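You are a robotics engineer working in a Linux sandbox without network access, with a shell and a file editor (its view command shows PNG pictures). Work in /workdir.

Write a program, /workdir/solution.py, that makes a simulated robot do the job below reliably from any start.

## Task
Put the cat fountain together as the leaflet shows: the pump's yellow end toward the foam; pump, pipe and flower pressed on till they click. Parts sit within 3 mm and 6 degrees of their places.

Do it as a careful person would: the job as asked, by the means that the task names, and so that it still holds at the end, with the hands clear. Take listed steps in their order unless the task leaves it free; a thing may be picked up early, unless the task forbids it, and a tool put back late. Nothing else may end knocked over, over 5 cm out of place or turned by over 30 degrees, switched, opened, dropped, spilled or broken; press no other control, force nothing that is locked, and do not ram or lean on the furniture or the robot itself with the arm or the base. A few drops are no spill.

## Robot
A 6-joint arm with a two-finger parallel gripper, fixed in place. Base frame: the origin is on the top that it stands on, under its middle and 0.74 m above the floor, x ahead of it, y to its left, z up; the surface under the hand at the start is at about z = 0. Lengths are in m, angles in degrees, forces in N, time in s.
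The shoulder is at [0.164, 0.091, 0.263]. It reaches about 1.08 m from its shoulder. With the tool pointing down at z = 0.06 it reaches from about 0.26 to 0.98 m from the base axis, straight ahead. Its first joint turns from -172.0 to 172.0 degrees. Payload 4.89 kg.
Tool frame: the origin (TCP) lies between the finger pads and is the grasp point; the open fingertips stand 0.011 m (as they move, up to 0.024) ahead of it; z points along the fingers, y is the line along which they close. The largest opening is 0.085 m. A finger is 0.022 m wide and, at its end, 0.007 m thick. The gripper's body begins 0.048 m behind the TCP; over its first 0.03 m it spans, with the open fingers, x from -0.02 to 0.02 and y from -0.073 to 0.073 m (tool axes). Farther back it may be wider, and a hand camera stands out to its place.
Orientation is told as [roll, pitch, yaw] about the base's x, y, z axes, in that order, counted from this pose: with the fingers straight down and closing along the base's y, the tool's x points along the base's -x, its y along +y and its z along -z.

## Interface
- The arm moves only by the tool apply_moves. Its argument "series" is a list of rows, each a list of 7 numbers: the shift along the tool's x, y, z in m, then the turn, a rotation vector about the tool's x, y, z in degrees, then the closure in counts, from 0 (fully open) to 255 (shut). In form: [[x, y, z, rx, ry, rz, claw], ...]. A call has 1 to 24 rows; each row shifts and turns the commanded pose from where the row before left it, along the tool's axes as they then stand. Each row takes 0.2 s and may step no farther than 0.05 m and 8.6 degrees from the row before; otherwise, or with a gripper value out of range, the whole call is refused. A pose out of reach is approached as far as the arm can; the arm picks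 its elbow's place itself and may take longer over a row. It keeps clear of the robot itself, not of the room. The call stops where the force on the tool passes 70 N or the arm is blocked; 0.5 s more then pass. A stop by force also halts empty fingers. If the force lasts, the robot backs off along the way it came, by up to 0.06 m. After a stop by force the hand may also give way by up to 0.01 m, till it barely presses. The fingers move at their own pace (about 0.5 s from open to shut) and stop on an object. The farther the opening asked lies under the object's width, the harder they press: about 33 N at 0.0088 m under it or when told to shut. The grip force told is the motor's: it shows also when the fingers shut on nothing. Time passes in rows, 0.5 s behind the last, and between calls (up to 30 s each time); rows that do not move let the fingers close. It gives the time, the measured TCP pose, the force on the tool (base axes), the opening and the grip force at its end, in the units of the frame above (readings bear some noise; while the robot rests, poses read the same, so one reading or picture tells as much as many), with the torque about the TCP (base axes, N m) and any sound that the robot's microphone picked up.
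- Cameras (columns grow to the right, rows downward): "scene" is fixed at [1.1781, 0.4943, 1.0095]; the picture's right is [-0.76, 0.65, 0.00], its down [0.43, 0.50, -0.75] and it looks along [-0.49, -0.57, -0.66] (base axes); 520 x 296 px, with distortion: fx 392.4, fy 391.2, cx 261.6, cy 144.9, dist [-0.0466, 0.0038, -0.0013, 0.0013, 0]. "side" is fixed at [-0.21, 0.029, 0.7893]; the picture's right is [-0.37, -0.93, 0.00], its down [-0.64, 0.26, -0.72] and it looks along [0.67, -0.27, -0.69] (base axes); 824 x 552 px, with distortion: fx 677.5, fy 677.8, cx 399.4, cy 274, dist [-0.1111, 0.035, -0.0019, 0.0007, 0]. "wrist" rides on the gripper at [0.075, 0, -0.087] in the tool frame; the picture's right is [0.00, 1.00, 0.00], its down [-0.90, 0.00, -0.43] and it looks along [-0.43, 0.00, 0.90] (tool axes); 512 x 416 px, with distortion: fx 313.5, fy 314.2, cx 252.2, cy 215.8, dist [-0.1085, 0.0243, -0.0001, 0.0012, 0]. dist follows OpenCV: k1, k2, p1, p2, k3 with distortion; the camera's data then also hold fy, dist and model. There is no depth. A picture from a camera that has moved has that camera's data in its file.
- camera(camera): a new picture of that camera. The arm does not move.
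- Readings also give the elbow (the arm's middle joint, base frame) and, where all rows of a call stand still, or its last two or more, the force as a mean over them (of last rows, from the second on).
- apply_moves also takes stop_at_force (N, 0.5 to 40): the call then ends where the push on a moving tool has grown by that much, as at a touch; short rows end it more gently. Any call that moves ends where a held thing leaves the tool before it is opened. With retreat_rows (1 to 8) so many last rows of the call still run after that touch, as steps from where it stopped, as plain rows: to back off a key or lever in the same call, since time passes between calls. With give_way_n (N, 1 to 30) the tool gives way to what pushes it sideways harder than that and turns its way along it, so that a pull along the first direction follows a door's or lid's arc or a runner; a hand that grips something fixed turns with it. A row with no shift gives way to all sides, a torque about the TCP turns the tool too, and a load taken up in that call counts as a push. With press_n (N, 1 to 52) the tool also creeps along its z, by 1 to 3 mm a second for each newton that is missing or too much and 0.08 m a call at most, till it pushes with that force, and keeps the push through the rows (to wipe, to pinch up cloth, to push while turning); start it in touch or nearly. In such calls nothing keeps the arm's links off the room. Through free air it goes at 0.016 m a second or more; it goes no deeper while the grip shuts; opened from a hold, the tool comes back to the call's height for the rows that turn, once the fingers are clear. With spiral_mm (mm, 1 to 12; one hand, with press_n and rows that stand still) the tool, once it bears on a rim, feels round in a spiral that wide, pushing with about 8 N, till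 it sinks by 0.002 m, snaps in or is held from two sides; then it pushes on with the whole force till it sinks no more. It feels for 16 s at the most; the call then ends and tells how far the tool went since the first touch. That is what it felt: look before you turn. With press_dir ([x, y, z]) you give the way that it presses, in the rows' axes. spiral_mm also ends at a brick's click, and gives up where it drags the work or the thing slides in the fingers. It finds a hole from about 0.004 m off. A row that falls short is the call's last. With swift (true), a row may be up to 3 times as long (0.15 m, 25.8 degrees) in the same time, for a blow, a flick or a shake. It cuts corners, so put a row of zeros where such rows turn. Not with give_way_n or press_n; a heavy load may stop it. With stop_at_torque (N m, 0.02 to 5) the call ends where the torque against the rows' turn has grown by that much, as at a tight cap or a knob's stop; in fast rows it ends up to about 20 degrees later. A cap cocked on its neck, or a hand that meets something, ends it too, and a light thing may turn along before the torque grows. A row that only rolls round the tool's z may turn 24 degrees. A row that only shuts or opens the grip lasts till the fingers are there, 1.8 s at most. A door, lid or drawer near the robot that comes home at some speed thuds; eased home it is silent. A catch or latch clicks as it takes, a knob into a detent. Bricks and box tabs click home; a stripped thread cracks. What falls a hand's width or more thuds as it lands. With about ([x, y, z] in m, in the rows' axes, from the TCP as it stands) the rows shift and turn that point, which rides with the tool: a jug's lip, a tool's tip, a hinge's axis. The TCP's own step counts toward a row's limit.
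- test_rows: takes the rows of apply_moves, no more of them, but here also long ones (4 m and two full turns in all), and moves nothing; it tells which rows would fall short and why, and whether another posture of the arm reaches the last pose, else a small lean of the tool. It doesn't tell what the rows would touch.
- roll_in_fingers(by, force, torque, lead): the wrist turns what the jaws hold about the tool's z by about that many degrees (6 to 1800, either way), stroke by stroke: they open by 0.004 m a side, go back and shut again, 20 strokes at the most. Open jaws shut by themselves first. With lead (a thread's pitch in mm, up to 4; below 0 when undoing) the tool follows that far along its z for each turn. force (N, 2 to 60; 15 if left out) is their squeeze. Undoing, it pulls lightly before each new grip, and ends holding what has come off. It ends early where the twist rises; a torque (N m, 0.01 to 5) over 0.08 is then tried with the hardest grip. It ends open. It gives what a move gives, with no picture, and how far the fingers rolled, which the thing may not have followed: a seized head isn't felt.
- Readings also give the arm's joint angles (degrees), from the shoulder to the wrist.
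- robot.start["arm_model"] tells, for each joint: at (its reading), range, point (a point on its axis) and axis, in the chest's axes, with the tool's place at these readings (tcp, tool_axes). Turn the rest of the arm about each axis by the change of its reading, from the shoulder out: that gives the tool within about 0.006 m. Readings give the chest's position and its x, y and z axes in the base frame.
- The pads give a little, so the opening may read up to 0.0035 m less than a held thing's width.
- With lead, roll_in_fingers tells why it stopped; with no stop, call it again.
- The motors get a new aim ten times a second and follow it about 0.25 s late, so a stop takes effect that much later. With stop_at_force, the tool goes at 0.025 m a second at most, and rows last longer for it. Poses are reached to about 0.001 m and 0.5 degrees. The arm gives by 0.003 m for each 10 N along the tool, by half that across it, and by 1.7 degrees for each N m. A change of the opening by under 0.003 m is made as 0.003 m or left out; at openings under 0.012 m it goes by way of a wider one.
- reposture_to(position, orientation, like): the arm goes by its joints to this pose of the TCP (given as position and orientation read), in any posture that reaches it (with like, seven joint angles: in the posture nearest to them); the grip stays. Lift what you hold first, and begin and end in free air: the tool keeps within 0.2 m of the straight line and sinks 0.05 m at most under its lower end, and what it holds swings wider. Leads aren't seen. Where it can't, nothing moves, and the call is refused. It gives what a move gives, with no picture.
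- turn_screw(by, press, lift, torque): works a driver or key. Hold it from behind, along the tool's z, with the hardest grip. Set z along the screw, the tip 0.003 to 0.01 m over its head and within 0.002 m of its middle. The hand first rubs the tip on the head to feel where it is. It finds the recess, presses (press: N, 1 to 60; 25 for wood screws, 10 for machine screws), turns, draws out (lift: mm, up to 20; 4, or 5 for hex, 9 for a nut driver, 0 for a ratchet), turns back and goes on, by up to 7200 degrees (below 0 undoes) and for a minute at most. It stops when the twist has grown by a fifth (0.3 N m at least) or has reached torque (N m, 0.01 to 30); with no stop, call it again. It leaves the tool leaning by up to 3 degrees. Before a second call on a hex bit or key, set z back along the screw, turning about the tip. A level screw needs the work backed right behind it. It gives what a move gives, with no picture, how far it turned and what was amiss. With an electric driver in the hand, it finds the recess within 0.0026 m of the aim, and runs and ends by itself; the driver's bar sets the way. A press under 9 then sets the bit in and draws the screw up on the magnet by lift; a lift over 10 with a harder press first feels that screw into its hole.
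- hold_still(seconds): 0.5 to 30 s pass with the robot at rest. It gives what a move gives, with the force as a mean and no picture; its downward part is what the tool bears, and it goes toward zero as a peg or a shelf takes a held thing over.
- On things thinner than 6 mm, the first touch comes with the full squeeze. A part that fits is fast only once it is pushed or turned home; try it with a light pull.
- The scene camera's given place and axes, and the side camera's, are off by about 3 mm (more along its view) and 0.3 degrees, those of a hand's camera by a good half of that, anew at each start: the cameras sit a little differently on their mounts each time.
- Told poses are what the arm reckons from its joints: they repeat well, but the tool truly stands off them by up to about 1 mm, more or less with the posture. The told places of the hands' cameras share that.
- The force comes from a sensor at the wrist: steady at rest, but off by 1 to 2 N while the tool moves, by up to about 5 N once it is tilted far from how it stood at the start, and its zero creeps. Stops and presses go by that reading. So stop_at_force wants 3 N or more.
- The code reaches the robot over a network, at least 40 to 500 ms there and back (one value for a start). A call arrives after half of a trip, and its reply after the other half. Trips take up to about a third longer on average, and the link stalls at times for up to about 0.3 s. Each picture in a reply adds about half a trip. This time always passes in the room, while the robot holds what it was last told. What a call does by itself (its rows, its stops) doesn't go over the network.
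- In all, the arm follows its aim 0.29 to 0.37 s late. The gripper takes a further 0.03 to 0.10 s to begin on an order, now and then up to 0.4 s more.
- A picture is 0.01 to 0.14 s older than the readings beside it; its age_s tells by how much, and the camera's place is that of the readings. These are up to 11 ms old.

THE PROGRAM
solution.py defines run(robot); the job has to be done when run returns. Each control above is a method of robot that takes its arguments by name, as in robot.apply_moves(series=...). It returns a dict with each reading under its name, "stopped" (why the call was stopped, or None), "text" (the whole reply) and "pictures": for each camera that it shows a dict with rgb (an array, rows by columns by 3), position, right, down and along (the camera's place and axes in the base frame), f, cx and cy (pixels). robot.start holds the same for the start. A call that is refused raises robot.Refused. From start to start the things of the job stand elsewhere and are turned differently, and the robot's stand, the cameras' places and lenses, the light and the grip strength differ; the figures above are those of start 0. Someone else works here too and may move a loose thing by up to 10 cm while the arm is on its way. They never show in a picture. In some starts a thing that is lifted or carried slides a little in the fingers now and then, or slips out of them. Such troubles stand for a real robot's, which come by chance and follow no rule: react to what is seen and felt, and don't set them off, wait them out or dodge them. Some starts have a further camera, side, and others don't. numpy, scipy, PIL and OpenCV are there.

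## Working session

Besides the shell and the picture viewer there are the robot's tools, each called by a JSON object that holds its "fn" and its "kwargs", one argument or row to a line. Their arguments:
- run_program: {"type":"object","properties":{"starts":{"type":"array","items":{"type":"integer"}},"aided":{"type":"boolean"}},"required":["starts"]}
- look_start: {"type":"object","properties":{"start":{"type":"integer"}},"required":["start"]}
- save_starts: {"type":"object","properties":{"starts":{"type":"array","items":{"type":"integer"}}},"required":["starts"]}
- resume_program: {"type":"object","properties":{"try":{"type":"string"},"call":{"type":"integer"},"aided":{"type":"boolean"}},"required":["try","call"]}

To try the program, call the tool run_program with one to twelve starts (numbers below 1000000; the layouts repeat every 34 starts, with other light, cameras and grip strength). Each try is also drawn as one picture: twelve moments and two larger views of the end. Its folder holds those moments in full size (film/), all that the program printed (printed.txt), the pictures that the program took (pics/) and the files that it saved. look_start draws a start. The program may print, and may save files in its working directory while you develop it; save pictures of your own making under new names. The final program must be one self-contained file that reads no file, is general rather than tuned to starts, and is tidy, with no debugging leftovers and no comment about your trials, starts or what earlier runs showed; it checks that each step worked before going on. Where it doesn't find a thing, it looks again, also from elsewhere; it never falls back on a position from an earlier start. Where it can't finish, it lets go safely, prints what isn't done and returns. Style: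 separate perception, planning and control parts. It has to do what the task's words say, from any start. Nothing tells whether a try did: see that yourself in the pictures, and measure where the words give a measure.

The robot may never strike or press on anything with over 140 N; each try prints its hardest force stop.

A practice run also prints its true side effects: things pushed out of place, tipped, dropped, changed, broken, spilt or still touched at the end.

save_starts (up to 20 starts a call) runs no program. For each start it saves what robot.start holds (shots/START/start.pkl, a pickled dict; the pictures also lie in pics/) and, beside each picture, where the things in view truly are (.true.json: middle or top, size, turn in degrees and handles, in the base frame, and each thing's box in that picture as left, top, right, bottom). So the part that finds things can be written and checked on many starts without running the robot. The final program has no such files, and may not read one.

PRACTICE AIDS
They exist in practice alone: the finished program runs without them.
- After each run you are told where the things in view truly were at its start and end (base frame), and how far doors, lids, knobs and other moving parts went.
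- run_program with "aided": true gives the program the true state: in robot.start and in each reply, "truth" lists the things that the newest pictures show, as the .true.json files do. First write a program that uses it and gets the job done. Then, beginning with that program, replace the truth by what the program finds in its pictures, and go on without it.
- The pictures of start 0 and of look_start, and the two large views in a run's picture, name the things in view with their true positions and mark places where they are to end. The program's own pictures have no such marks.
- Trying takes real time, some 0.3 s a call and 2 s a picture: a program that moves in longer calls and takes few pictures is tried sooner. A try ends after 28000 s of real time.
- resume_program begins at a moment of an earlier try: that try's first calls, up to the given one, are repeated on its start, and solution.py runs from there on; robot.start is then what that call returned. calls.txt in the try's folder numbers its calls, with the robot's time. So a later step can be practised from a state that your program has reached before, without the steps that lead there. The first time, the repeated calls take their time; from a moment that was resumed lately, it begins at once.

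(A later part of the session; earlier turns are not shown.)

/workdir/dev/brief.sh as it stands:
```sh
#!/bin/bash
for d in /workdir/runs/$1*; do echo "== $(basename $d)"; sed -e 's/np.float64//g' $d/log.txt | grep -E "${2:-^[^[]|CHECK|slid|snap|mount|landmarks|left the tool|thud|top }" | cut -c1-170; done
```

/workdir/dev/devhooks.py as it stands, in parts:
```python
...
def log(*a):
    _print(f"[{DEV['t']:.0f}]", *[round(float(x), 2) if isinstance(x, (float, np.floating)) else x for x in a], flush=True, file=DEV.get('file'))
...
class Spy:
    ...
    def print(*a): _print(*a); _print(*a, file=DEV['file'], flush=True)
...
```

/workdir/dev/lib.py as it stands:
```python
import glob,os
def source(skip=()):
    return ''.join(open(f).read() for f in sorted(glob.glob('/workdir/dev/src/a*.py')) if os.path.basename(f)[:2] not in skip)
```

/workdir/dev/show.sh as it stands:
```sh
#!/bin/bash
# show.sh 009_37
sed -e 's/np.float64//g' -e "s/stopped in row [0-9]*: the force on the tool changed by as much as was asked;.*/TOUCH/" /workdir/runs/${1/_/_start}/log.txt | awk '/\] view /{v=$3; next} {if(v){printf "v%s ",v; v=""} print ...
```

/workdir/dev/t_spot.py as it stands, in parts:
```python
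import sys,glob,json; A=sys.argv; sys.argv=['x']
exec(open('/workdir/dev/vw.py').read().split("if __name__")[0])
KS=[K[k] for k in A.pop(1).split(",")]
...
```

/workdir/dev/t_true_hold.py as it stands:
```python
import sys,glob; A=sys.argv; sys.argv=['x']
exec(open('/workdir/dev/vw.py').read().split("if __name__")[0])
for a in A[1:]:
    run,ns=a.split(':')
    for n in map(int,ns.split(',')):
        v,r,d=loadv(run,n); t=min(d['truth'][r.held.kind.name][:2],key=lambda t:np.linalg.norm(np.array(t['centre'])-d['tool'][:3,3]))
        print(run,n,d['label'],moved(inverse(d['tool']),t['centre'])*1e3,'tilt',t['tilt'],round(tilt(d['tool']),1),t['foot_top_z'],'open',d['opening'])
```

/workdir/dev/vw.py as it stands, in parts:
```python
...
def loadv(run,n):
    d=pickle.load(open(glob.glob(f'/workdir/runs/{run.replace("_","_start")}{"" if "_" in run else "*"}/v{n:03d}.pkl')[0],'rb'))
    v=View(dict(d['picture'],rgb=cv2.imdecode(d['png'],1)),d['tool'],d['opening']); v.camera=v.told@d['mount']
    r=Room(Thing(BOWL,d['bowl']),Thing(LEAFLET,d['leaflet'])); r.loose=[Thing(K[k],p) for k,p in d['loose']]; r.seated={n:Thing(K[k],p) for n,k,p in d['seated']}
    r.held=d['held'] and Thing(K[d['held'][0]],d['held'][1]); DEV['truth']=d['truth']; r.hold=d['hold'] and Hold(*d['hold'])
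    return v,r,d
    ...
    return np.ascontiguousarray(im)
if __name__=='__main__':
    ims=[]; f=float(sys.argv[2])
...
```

```bash
cd /workdir/dev; ./show.sh 010_40 | cut -c1-200 | grep -v "^\[[0-9]*\] lag" | sed -n '12,200p' | grep -vE "TOUCH$" | head -120
```

```text
v6 [44] leaflet [-1.36 -0.56  0.27] 0.76 140
[44] spot [('dish', 0.62, '0.0,0.6,0')]
[44] missing ['pipe']
v7 [55] spot [('pump', 0.59, '0.5,0.7,-0'), ('pump', 0.25, '7.7,17.1,2'), ('foam', 0.8, '0.2,1.1,2'), ('foam', 0.31, '0.6,13.1,88')]
[55] missing ['pipe']
v8 [65] spot [('dish', 0.29, '-599.3,223.0,66'), ('holder', 0.62, '-1.0,-0.4,0'), ('flower', 0.45, '-1.8,-0.5,2'), ('filter', 0.72, '-1.5,-0.3,0'), ('pipe', 0.33, '-1.2,-2.3,4'), ('pipe', 0.3, '-1.0,2
[65] missing []
[65] PLAN pump True 0.09 0.03 0.0
v9 [76] lying pump 0.65 0.3,0.1,-1 0.69
v10 [78] lying pump 0.58 0.3,0.4,-1 0.37
[82] gripped 0.04 0.04 42.9
v11 [84] held pump fast [0.02 0.4  0.04] [-0.    0.61 -0.03] [0.68 0.69 0.71]
[86]    > stopped in row 5: the held thing left the tool; the commanded pose is now the measured one
pump: the arm stopped on its way (stopped in row 5: the held thing left the tool; the commanded pose is now the measured one)
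v12 [86] held pump fast [ 0.48 -0.01  0.05] [-0.   -0.03 -0.  ] [0.05 0.07 0.09]
then: the part has left the fingers
v13 [88] spot [('pump', 0.56, '0.3,-1.3,-2')]
[88] missing []
[88] PLAN pump True 0.07 0.0 0.0
v14 [92] lying pump 0.66 0.7,-0.7,-0 0.78
v15 [94] lying pump 0.61 0.6,-0.6,-0 0.31
[99] gripped 0.04 0.04 42.3
v16 [101] held pump fast [-0.14  0.28 -0.08] [0.03 0.63 0.02] [0.68 0.71 0.66]
v17 [105] held pump fast [ 0.72  0.53 -0.08] [0.01 0.75 0.01] [0.57 0.61 0.65]
[105] fountain [-0.05 -0.27 -0.11 -0.15] 0.82 350 -0.2,0.5,0
v18 [107] held pump fast [ 0.34  0.52 -0.12] [0.   0.68 0.04] [0.5  0.57 0.61]
[107] fountain [ 0.13 -0.34  0.22  0.06] 0.73 177 0.2,0.6,0
[111] touch pump [-0.55 -0.16  0.87] [ 0.    0.02 -0.16] [-0.6 -1.   1. ] True
[112] push [-1.4 -0.1  5.2] 0.2
[113] push [-3.1  0.2 10.2] 0.3
[114] push [-5.3 -1.3 12.7] 0.5
[115] push [-4.9  1.1 17.6] 0.7
[116]    > heard: snap
[116] push [-9.9 -1.1 20.9] 1.3
v19 [122] fountain [-0.24  0.12 -0.14 -0.15] 0.66 526 0.1,0.3,0
[122] CHECK pump [-0.43 -0.11  0.  ] [0.   0.   0.16] 0.56 [-0.52  1.   -1.88] [ 2.27 -1.26 -0.53] 0.62 True
[122] PLAN foam True 0.08 0.01 0.0
v20 [125] lying foam 0.79 0.5,0.4,-0 0.79
v21 [127] lying foam 0.79 0.4,-0.1,-0 0.54
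[132] gripped 0.03 0.04 13.0
v22 [134] held foam fast [-0.2   0.48  0.04] [-0.02 -0.09  0.02] [0.79 0.8  0.82]
v23 [137] held foam fast [-0.41  0.22 -0.05] [-0.02 -0.02  0.05] [0.75 0.74 0.79]
[137] fountain [ 0.1   0.18 -0.1  -0.15] 0.63 424 -0.1,0.4,0
v24 [139] held foam fast [-0.08  0.13 -0.03] [-0.01  0.01  0.04] [0.79 0.79 0.81]
[139] fountain [ 0.04 -0.27  0.17 -0.01] 0.5 286 0.2,0.5,0
[144] touch foam [ 0.34 -0.25  0.2 ] [-0.02 -0.16 -0.18] [0.1 0.5 1.1] True
v25 [148] fountain [-0.16  0.03 -0.05 -0.29] 0.56 589 0.1,0.3,0
[148] CHECK foam [ 0.21 -0.83  0.  ] [0.   0.   0.14] 0.7 [ 1.93 -3.42 -0.1 ] [-6.13 -4.17  1.82] 0.74 False
[148] PLAN pipe False 0.15 0.0 0.0
v26 [158] lying pipe 0.59 -0.8,-0.1,-0 5.03
v27 [160] lying pipe 0.61 -0.5,-0.3,0 0.37
[165] gripped 0.02 0.02 43.1
v28 [166] held pipe fast [-0.19  0.62  0.18] [-0.01 -0.34  0.29] [0.51 0.54 0.55]
v29 [170] held pipe fast [-0.06 -0.06  0.13] [ 0.   -0.05  0.03] [0.5  0.51 0.52]
[175] PLAN pipe True 2.57 55.0 37.6
v30 [179] lying pipe 0.6 -0.4,0.5,-85 4.82
v31 [182] lying pipe 0.61 -0.6,0.1,-85 0.53
[187] gripped 0.02 0.02 42.9
v32 [188] held pipe fast [0.27 0.16 0.05] [-0.   -0.06  0.16] [0.56 0.56 0.57]
v33 [195] held pipe fast [-0.6   0.42  0.  ] [-0.11 -0.17 -0.05] [0.62 0.63 0.66]
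[195] fountain [ 1.04  0.33 -0.39  0.31] 0.53 539 -0.2,1.4,-0
v34 [196] held pipe fast [-0.65  0.38  0.01] [-0.08 -0.22 -0.04] [0.56 0.57 0.6 ]
[196] fountain [0.11 0.11 0.09 0.03] 0.5 495 -0.3,1.5,-0
[200] touch pipe [-0.18 -0.22  2.04] [-0.16 -0.12 -0.03] [-4.1 -0.6  2.7] True
v35 [204] fountain [ 0.17 -0.17 -0.16  0.14] 0.5 784 -0.1,1.6,-0
[204] CHECK pipe [ 0.53 -0.47  0.  ] [0.   0.   0.16] 0.57 [-1.54 -0.59  1.75] [-0.15  0.61  0.23] 0.61 False
[212] top 0.91
[213] push [-0.1  0.   5.1] 0.1
[214] push [-0.3 -0.4  9.8] 0.4
[215] push [-0.8 -0.1 13.9] 0.6
[216]    > heard: snap
[216] push [-1.7 -0.2 16.5] 1.5
v36 [221] fountain [-1.05 -0.2   0.54 -0.05] 0.66 627 0.1,0.6,0
[221] PLAN filter holder True 0.04 0.01 0.0
v37 [225] lying holder 0.82 0.7,-0.0,0 0.43
v38 [227] lying holder 0.82 0.6,-0.1,0 0.25
[233] gripped 0.03 0.03 42.5
v39 [234] held holder fast [ 0.02  0.57 -0.07] [0.02 0.   0.13] [0.83 0.83 0.83]
v40 [240] held holder fast [-0.36  0.27 -0.17] [-0.   -0.01  0.17] [0.82 0.82 0.82]
[240] fountain [0.06 0.09 0.04 0.01] 0.77 168 -0.0,0.6,0
v41 [241] held holder fast [-0.59  0.25 -0.14] [0.01 0.02 0.16] [0.82 0.81 0.82]
[241] fountain [-0.12 -0.33 -0.03  0.02] 0.76 168 0.3,0.5,0
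[248] touch holder [-0.58 -0.2   0.5 ] [ 0.05 -0.01 -0.04] [0.5 0.  0.5] True
v42 [252] fountain [ 0.08  0.01 -0.    0.18] 0.73 1276 0.3,0.6,0
[252] CHECK filter holder [0.1  0.15 0.  ] [ 0.    0.   -0.05] 0.82 [0.03 0.05 0.65] [ 0.1  -0.21 -0.1 ] 0.83 False
[252] PLAN first filter True 0.32 0.01 0.0
v43 [257] lying filter 0.75 -0.1,-0.1,0 0.87
v44 [259] lying filter 0.72 -0.1,-0.2,0 0.24
[264] gripped 0.04 0.04 42.8
v45 [266] held filter fast [ 0.17  0.55 -0.26] [-0.01 -0.07 -0.21] [0.84 0.85 0.85]
v46 [271] held filter fast [ 0.11  0.62 -0.17] [-0.02 -0.08 -0.18] [0.76 0.76 0.77]
[271] fountain [ 0.55  0.22 -0.07  0.29] 0.66 682 0.1,1.1,0
v47 [272] held filter fast [ 0.07  0.47 -0.29] [-0.02 -0.12 -0.14] [0.74 0.76 0.76]
[272] fountain [-0.04  0.01 -0.05  0.19] 0.65 604 0.1,1.1,0
[278] touch filter [-0.   -0.41  0.15] [-0.17 -0.12 -0.02] [ 0.2 -0.1  0.4] True
v48 [281] fountain [-0.26 -0.11  0.05  0.1 ] 0.68 1224 0.2,0.8,0
[281] CHECK first filter [-110.32   -0.68    0.  ] [0.   0.   0.04] 0.81 [-110.32   -0.87   -0.74] [-0.49 -0.07  0.04] 0.82 False
first filter: the part does not sit right
first filter: there is no way to take the part there
[281] PLAN first filter True 0.24 0.5 0.0
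v49 [285] lying filter 0.65 0.4,0.7,0 0.26
v50 [287] lying filter 0.58 0.3,0.8,0 0.37
[292] gripped 0.04 0.04 42.9
v51 [294] held filter fast [ 0.96  0.26 -0.04] [-0.02  0.17  0.24] [0.78 0.77 0.78]
v52 [296] held filter fast [ 0.57  0.4  -0.06] [-0.03  0.12  0.23] [0.76 0.76 0.76]
[296] fountain [-0.07  0.21 -0.16  0.15] 0.66 678 -0.1,0.8,0
v53 [298] held filter fast [ 0.45  0.26 -0.27] [-0.01  0.21  0.23] [0.76 0.77 0.77]
[298] fountain [ 0.19  0.1  -0.01  0.36] 0.66 615 -0.1,1.0,0
[303] touch filter [-0.09 -0.56  0.44] [ 0.1  -0.31 -0.17] [0.4 0.2 1.5] True
v54 [306] fountain [-0.32 -0.1   0.07  0.14] 0.68 1234 -0.1,0.6,0
[306] CHECK first filter [-110.48   -0.28   -0.  ] [ 0.    0.   -0.37] 0.81 [-110.44   -0.41   -0.54] [-0.4  -0.22 -0.36] 0.82 False
first filter: the part does not sit right
[306] PLAN first filter True 0.24 0.46 0.0
v55 [309] lying filter 0.64 0.9,0.6,-0 0.51
v56 [311] lying filter 0.6 0.5,0.8,-0 0.54
first filter: the fingers met something
[316] PLAN first filter True 0.48 0.48 0.0
v57 [318] lying filter 0.7 0.5,0.5,-0 0.33
v58 [320] lying filter 0.69 1.4,0.3,-0 0.87
[326] gripped 0.04 0.04 42.6
```

```bash
cd /workdir/dev; ./brief.sh 010_start37 "^[^[]|CHECK|slid|snap|touch|lag|top |gripped"; ./brief.sh 010_start55 "^[^[]|CHECK|slid|snap|touch|top |left the|thud"
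```

```text
== 010_start37
[58] gripped 0.04 0.04 24.9
[67] lag [-0.62 -0.56  0.5 ]
[68] lag [-0.02  0.94 -0.4 ]
[69] touch pump [0.12 0.39 6.8 ] [ 0.2   0.09 -0.12] [ 0.2 -0.9  0. ] True
[71] touch pump [0.63 0.45 0.8 ] [ 0.2   0.09 -0.12] [-0.2 -0.8  1.2] True
[76]    > heard: snap
[82] CHECK pump [ 0.09 -0.07  0.  ] [ 0.   0.  -0.2] 0.62 [ 5.3  -1.02 -0.87] [ -1.74 -11.66  -0.93] 0.76 True
[95] gripped 0.03 0.04 9.4
[104] lag [-0.71 -0.26 -0.56]
[105] lag [ 0.39 -0.06  0.84]
[109] touch foam [-0.25 -0.64 -0.16] [-0.11 -0.09 -0.08] [ 0.2 -0.2  0.7] True
[113] CHECK foam [-0.22 -0.53  0.  ] [ 0.    0.   -0.14] 0.7 [ 6.76 -0.59  0.75] [  0.04 -16.33  -0.24] 0.89 False
foam: the part does not sit right
[122] gripped 0.03 0.04 10.0
[125] held foam slidfree [ 1.32 -0.22 -1.77] [-0.04  9.85  0.48] [0.59 0.6  0.82]
[131] lag [-0.33  0.29  0.13]
[132] lag [-0.03 -0.31 -0.57]
[135] touch foam [-0.5  -0.27  2.33] [-0.05 -0.05  0.25] [-0.3  0.3  1.2] True
[139] CHECK foam [-0.18 -0.22  0.  ] [0.   0.   0.24] 0.71 [-1.75 -0.27  1.42] [-0.19  2.4   0.46] 0.74 False
[152] gripped 0.02 0.02 26.2
[164] lag [-0.69 -0.26 -0.89]
[165] lag [0.31 0.14 0.91]
[167] touch pipe [0.07 0.17 2.07] [0.07 0.13 0.2 ] [0.8 0.3 0.6] True
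[171] CHECK pipe [ 1.06  0.22 -0.  ] [ 0.    0.   -0.14] 0.6 [-0.55  0.03  1.81] [-0.24 -0.38  0.35] 0.63 False
[179] top 1.31
[184]    > heard: snap
[202] gripped 0.03 0.03 25.9
[212] lag [ 0.15  0.26 -0.51]
[213] lag [0.15 0.06 0.09]
[219] touch holder [ 0.15 -0.49  0.19] [ 0.13  0.07 -0.13] [-0.6  0.2  0.9] True
[223] CHECK filter holder [ 0.15 -0.38  0.  ] [ 0.    0.   -0.16] 0.81 [ 0.13 -0.48  0.64] [ 0.12 -0.12 -0.18] 0.82 False
[234] gripped 0.04 0.04 25.8
[242] lag [ 0.31  0.05 -0.16]
[243] lag [-0.79 -0.55 -0.06]
[247] touch filter [ 0.1  -1.02 -0.16] [-0.   -0.02 -0.22] [0.3 0.1 0.7] True
[251] CHECK first filter [-0.3  -0.14 -0.  ] [ 0.    0.   -0.18] 0.82 [-0.33 -0.24 -0.64] [-0.28  0.07 -0.19] 0.82 False
[263] gripped 0.04 0.04 25.4
[275] lag [ 0.3   0.57 -0.12]
[276] lag [-0.8   0.17  0.48]
[279] touch filter [ 0.22 -0.39  0.07] [ 0.02 -0.09  0.14] [0.  0.1 1. ] True
[283] CHECK second filter [ 0.45 -0.66  0.  ] [0.   0.   0.18] 0.82 [ 0.48 -0.5  -1.02] [ 0.32 -0.12  0.17] 0.84 False
[294] gripped 0.04 0.04 26.0
[303] lag [0.03 0.02 0.2 ]
[304] lag [ 0.13  0.02 -0.2 ]
[309] touch dish [-0.16  0.05  3.4 ] [-0.04  0.14  0.06] [ 0.1 -0.1 -1.3] True
[310] touch dish [-0.27  0.02  3.4 ] [0.06 0.14 0.16] [ 0.   0.2 -1.8] True
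[315] lag [ 0.87  0.19 -0.47]
[316] lag [-0.53  0.29  0.43]
[320] touch dish [ 0.35 -0.87  8.13] [-0.1  -0.04  0.13] [ 0.1  0.1 -1.7] True
[322] touch dish [ 0.15 -0.85  3.33] [-0.1  -0.04  0.13] [ 0.5  0.  -1.4] True
[327] lag [ 0.33 -0.08  0.21]
[328] lag [ 0.33 -0.28 -0.49]
[333] touch dish [-0.57  0.24  3.01] [-0.12  0.03 -0.03] [ 0.5 -0.1 -1.7] True
[337] CHECK dish [ 1.08 -0.52  0.  ] [0.   0.   0.02] 0.76 [ 1.12 -0.7  -0.21] [-0.21 -0.39  0.1 ] 0.77 False
[349] gripped 0.05 0.05 25.5
[358] lag [ 0.44  0.03 -0.18]
[359] lag [ 0.34 -0.07  0.12]
[362] touch flower [-0.15 -0.03  1.82] [ 0.01  0.17 -0.22] [-0.1  0.   1.2] True
[366]    > heard: snap
[372] CHECK flower [ 0.05 -0.48  0.  ] [0.   0.   0.08] 0.65 [-0.05 -0.6  -0.22] [-0.1   0.27  0.05] 0.66 True
The fountain is put together.
== 010_start55
[103] touch pump [-0.27  0.14  0.86] [ 0.1  -0.12  0.  ] [-0.1  0.2  1.4] True
[109]    > heard: snap
[114] CHECK pump [-0.32  0.42  0.  ] [0.   0.   0.02] 0.61 [1.27 1.03 0.1 ] [ 1.21 -2.73 -0.25] 0.64 True
[132] held foam slid [-0.02  0.54  3.45] [-0.02 -0.13 -0.05] [0.5  0.76 0.78]
[140] touch foam [-0.14  0.41 -0.31] [0.21 0.01 0.15] [0. 0. 1.] True
[144] CHECK foam [-0.56  0.29  0.  ] [ 0.    0.   -0.62] 0.71 [-7.42  0.62  0.21] [ 0.1  16.1  -0.63] 0.85 False
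foam: the part does not sit right
[158] held foam slidfree [ 1.16  0.99 -0.97] [ 0.57 11.12  0.41] [0.54 0.52 0.7 ]
[168] touch foam [-0.02 -0.09  1.39] [ 0.18 -0.18 -0.04] [0.8 0.5 1.1] True
[172] CHECK foam [0.63 0.18 0.  ] [0.   0.   0.13] 0.7 [-1.39  1.31  2.91] [ 4.25  9.07 -0.74] 0.74 False
[190] held pipe slid [0.28 0.1  9.34] [ 0.03  0.25 -0.  ] [0.24 0.35 0.37]
pipe: the part has left the fingers
[191]    > stopped in row 1: the held thing left the tool; the commanded pose is now the measured one
pipe: the arm stopped on its way (stopped in row 1: the held thing left the tool; the commanded pose is now the measured one)
[224] touch pipe [0.3  0.37 1.7 ] [ 0.11 -0.11 -0.08] [-0.3  0.9  0.3] True
[230]    > heard: snap
[235] CHECK pipe [-0.11  0.03  0.  ] [ 0.    0.   -0.09] 0.62 [-0.39  0.21  1.6 ] [-0.42  0.46 -0.47] 0.64 True
[263] touch holder [0.03 0.53 0.09] [ 0.07 -0.08 -0.07] [-1.   1.   0.4] True
[267] CHECK filter holder [-0.75 -0.23 -0.  ] [ 0.    0.   -0.06] 0.84 [-0.7  -0.17  0.59] [-0.14  0.18 -0.09] 0.84 False
[281]    > stopped in row 3: the held thing left the tool; the commanded pose is now the measured one
first filter: the arm stopped on its way (stopped in row 3: the held thing left the tool; the commanded pose is now the measured one)
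[281] held filter slidfree [-0.8  -0.15 27.79] [-0.08 -4.76 -0.01] [0.24 0.58 0.74]
then: the part has left the fingers
[308] touch filter [-0.06 -0.36  0.01] [-0.05  0.09 -0.1 ] [0.1 0.7 0.9] True
[312] CHECK first filter [-0.74 -0.76 -0.  ] [0.   0.   0.01] 0.78 [-0.88 -1.01 -0.88] [-0.8   0.25 -0.01] 0.8 False
[335] held filter slid [0.67 0.1  0.82] [ 0.   -2.18 -0.14] [0.58 0.72 0.8 ]
[342] touch filter [ 0.29 -0.07  1.29] [ 0.06  0.2  -0.09] [-0.5  1.1  0.2] True
[346] CHECK second filter [-0.6  -0.38  0.  ] [ 0.    0.   -0.14] 0.81 [-0.67 -0.49 -0.54] [-0.5   0.26 -0.15] 0.82 False
[375] touch dish [-0.43  0.08  8.51] [-0.01  0.08 -0.14] [-0.6  1.1 -2.2] True
[377] touch dish [-0.43  0.08  8.51] [-0.01  0.08 -0.14] [-1.   1.  -2.2] True
[387] touch dish [ 0.44 -0.45  0.37] [ 0.01  0.01 -0.21] [-1.   0.8 -1.8] True
[392] CHECK dish [ 0.35 -0.7   0.  ] [ 0.    0.   -0.24] 0.78 [ 0.42 -0.63  0.16] [ 0.27 -0.41 -0.05] 0.78 False
[417] touch flower [-0.87 -0.04  2.17] [ 0.07 -0.02 -0.13] [-0.7  1.4  0.5] True
[422]    > heard: snap
[427] CHECK flower [ 0.35 -0.45  0.  ] [0.   0.   0.08] 0.61 [ 0.69 -0.89 -0.66] [-0.69 -0.73  0.16] 0.62 True
The fountain is put together.
```

```bash
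cd /workdir/dev; ./show.sh 010_37 | cut -c1-200 | sed -n '/PLAN dish/,/CHECK dish/p' | grep -vE "TOUCH$|lag"; python3 t_true_hold.py 010_37:$(grep -A12 "PLAN dish" /workdir/runs/010_start37/log.txt | grep "view.*check_hold" | awk '{print $3}' | paste -sd,); ./show.sh 010_55 | cut -c1-200 | sed -n '/PLAN pipe/,/touch pipe/p;/PLAN first/,/touch filter/p' | grep -vE "TOUCH$|lag"
```

```text
[283] PLAN dish True 0.01 0.01 0.0
v50 [286] lying dish 0.76 0.7,0.5,-0 0.29
v51 [288] lying dish 0.58 0.4,0.3,-0 0.4
[294] gripped 0.04 0.04 26.0
v52 [296] held dish fast [ 0.03  0.02 -0.35] [-0.08  0.14 -0.06] [0.72 0.73 0.73]
v53 [300] held dish fast [-0.2   0.12 -0.15] [-0.   -0.05  0.01] [0.72 0.74 0.74]
[300] fountain [-0.  0. -0.  0.] 0.0 0 1.1,-0.2,0
v54 [302] held dish fast [-0.14 -0.17 -0.06] [-0.06  0.05 -0.07] [0.75 0.75 0.76]
[302] fountain [0. 0. 0. 0.] 0.0 0 1.1,-0.2,0
[309] touch dish [-0.16  0.05  3.4 ] [-0.04  0.14  0.06] [ 0.1 -0.1 -1.3] True
[310] touch dish [-0.27  0.02  3.4 ] [0.06 0.14 0.16] [ 0.   0.2 -1.8] True
v55 [313] held dish fast [ 0.08  0.12 -0.09] [-0.04 -0.52 -0.03] [0.68 0.71 0.74]
[313] fountain [0. 0. 0. 0.] 0.0 0 1.1,-0.2,0
[320] touch dish [ 0.35 -0.87  8.13] [-0.1  -0.04  0.13] [ 0.1  0.1 -1.7] True
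[322] touch dish [ 0.15 -0.85  3.33] [-0.1  -0.04  0.13] [ 0.5  0.  -1.4] True
v56 [325] held dish fast [-0.28  0.12  0.13] [ 0.03 -0.53  0.03] [0.65 0.7  0.74]
[325] fountain [-0.  0.  0. -0.] 0.0 0 1.1,-0.2,0
[333] touch dish [-0.57  0.24  3.01] [-0.12  0.03 -0.03] [ 0.5 -0.1 -1.7] True
v57 [337] fountain [-0.14 -0.17  0.02  0.14] 0.62 569 0.9,-0.1,0
[337] CHECK dish [ 1.08 -0.52  0.  ] [0.   0.   0.02] 0.76 [ 1.12 -0.7  -0.21] [-0.21 -0.39  0.1 ] 0.77 False
010_37 52 check_hold<take [ 0.28  0.16 20.  ] tilt 0 0.5 [0.031, 0.066] open 0.044
010_37 53 check_hold<aim_at [ 0.12  0.18 19.4 ] tilt 0 0.2 [0.136, 0.172] open 0.044
010_37 54 check_hold<aim_at [ 0.75 -0.28 19.2 ] tilt 0 0.2 [0.12, 0.155] open 0.044
[172] PLAN pipe True 0.01 0.01 0.0
v28 [181] lying pipe 0.52 -0.4,-0.2,4 0.54
v29 [183] lying pipe 0.53 -0.3,-0.1,3 0.19
[188] gripped 0.02 0.02 32.7
v30 [190] held pipe slid [0.28 0.1  9.34] [ 0.03  0.25 -0.  ] [0.24 0.35 0.37]
pipe: the part has left the fingers
[191]    > stopped in row 1: the held thing left the tool; the commanded pose is now the measured one
pipe: the arm stopped on its way (stopped in row 1: the held thing left the tool; the commanded pose is now the measured one)
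v31 [194] spot [('pipe', 0.46, '0.8,-1.3,-5')]
[194] missing []
[194] PLAN pipe True 0.01 0.0 0.0
v32 [204] lying pipe 0.53 -0.5,-0.5,-5 1.51
v33 [206] lying pipe 0.54 -0.3,-0.3,-5 0.28
[212] gripped 0.02 0.02 33.0
v34 [213] held pipe fast [0.61 0.26 0.11] [ 0.04 -0.25  0.  ] [0.56 0.56 0.57]
v35 [218] held pipe fast [0.55 0.47 0.15] [-0.02 -0.36 -0.  ] [0.6  0.62 0.62]
[218] fountain [-0.48  0.27  0.29 -0.12] 0.61 520 -0.2,-0.8,0
v36 [220] held pipe fast [0.72 0.37 0.15] [-0.01 -0.28  0.  ] [0.57 0.58 0.59]
[220] fountain [ 0.74 -0.19 -0.03 -0.39] 0.55 433 -0.7,-0.3,0
[224] touch pipe [0.3  0.37 1.7 ] [ 0.11 -0.11 -0.08] [-0.3  0.9  0.3] True
[267] PLAN first filter True 0.28 0.01 0.0
v44 [272] lying filter 0.83 -0.6,-0.5,-0 0.34
v45 [274] lying filter 0.73 -0.9,-0.4,-0 0.39
[279] gripped 0.04 0.04 32.5
[281]    > stopped in row 3: the held thing left the tool; the commanded pose is now the measured one
first filter: the arm stopped on its way (stopped in row 3: the held thing left the tool; the commanded pose is now the measured one)
v46 [281] held filter slidfree [-0.8  -0.15 27.79] [-0.08 -4.76 -0.01] [0.24 0.58 0.74]
then: the part has left the fingers
[281] PLAN first filter True 0.28 0.01 0.0
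v47 [284] lying filter 0.83 -0.3,0.4,0 0.48
v48 [287] lying filter 0.64 -0.6,0.6,0 0.47
[293] gripped 0.04 0.04 32.8
v49 [294] held filter fast [ 0.92  0.53 -0.24] [-0.01 -0.16 -0.1 ] [0.71 0.72 0.73]
v50 [301] held filter fast [0.6  0.38 0.05] [-0.    0.01 -0.08] [0.78 0.77 0.78]
[301] fountain [ 0.11 -0.14 -0.05  0.36] 0.71 647 -0.2,-0.6,0
v51 [302] held filter fast [ 0.64  0.39 -0.03] [-0.01  0.03 -0.12] [0.77 0.76 0.77]
[302] fountain [0.26 0.   0.09 0.17] 0.69 529 -0.5,-0.4,0
[308] touch filter [-0.06 -0.36  0.01] [-0.05  0.09 -0.1 ] [0.1 0.7 0.9] True
```

```bash
cd /workdir/dev; cat > t_slips.py <<'E'
import sys,glob,re; A=sys.argv; sys.argv=['x']
exec(open('/workdir/dev/vw.py').read().split("if __name__")[0])
for pat in A[1:]:
  for path in sorted(glob.glob('/workdir/runs/'+pat.replace('_','_start')+'*')):
    run=path.split('/')[-1].replace('_start','_'); n=0; L=open(path+'/log.txt').read().splitlines(); tg=0; ng=0
    for l in L:
        m=re.match(r'\[(\d+)\] view (\d+)',l)
        if m: n=int(m[2]); t=int(m[1])
        m=re.match(r'\[(\d+)\] gripped',l)
        if m: tg=int(m[1]); ng=n
        if 'has left the fingers' in l:
            v,r,d=loadv(run,n); k=d['held'][0]; v0,r0,d0=loadv(run,ng)
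            c0=min(d0['truth'][k][:2],key=lambda t:np.linalg.norm(np.array(t['centre'])-d0['tool'][:3,3]))
            try: d1=loadv(run,n+1)[2]
            except Exception: d1=d
            c1=min(d1['truth'][k][:2],key=lambda t:np.linalg.norm(np.array(t['centre'])-d['tool'][:3,3]))
            print(run,n,k,'dt',t-tg,'held pose',d['held'][1][:3,3]*100,'from',c0['centre'],c0['tilt'],'to',c1['centre'],c1['tilt'],'open',d['opening'])
E
python3 t_slips.py 009_38 010
```

```text
009_38 50 filter dt 1 held pose [ 44.98 -51.44   3.21] from [0.452, -0.514, 0.008] 0 to [0.448, -0.513, 0.008] 0 open 0.032
010_40 12 pump dt 4 held pose [ 80.16 -19.69   7.39] from [0.847, -0.283, 0.02] 0 to [0.827, -0.239, 0.02] 0 open 0.0
010_40 85 filter dt 2 held pose [ 64.64 -16.63   8.47] from [0.647, -0.167, 0.06] 0 to [0.649, -0.166, 0.063] 3 open 0.0
010_55 30 pipe dt 2 held pose [ 18.37 -28.66   3.22] from [0.184, -0.287, 0.038] 0 to [0.189, -0.289, 0.038] 0 open 0.0097
010_55 46 filter dt 2 held pose [ 39.41 -43.72   3.21] from [0.395, -0.437, 0.008] 0 to [0.396, -0.437, 0.008] 0 open 0.0
```

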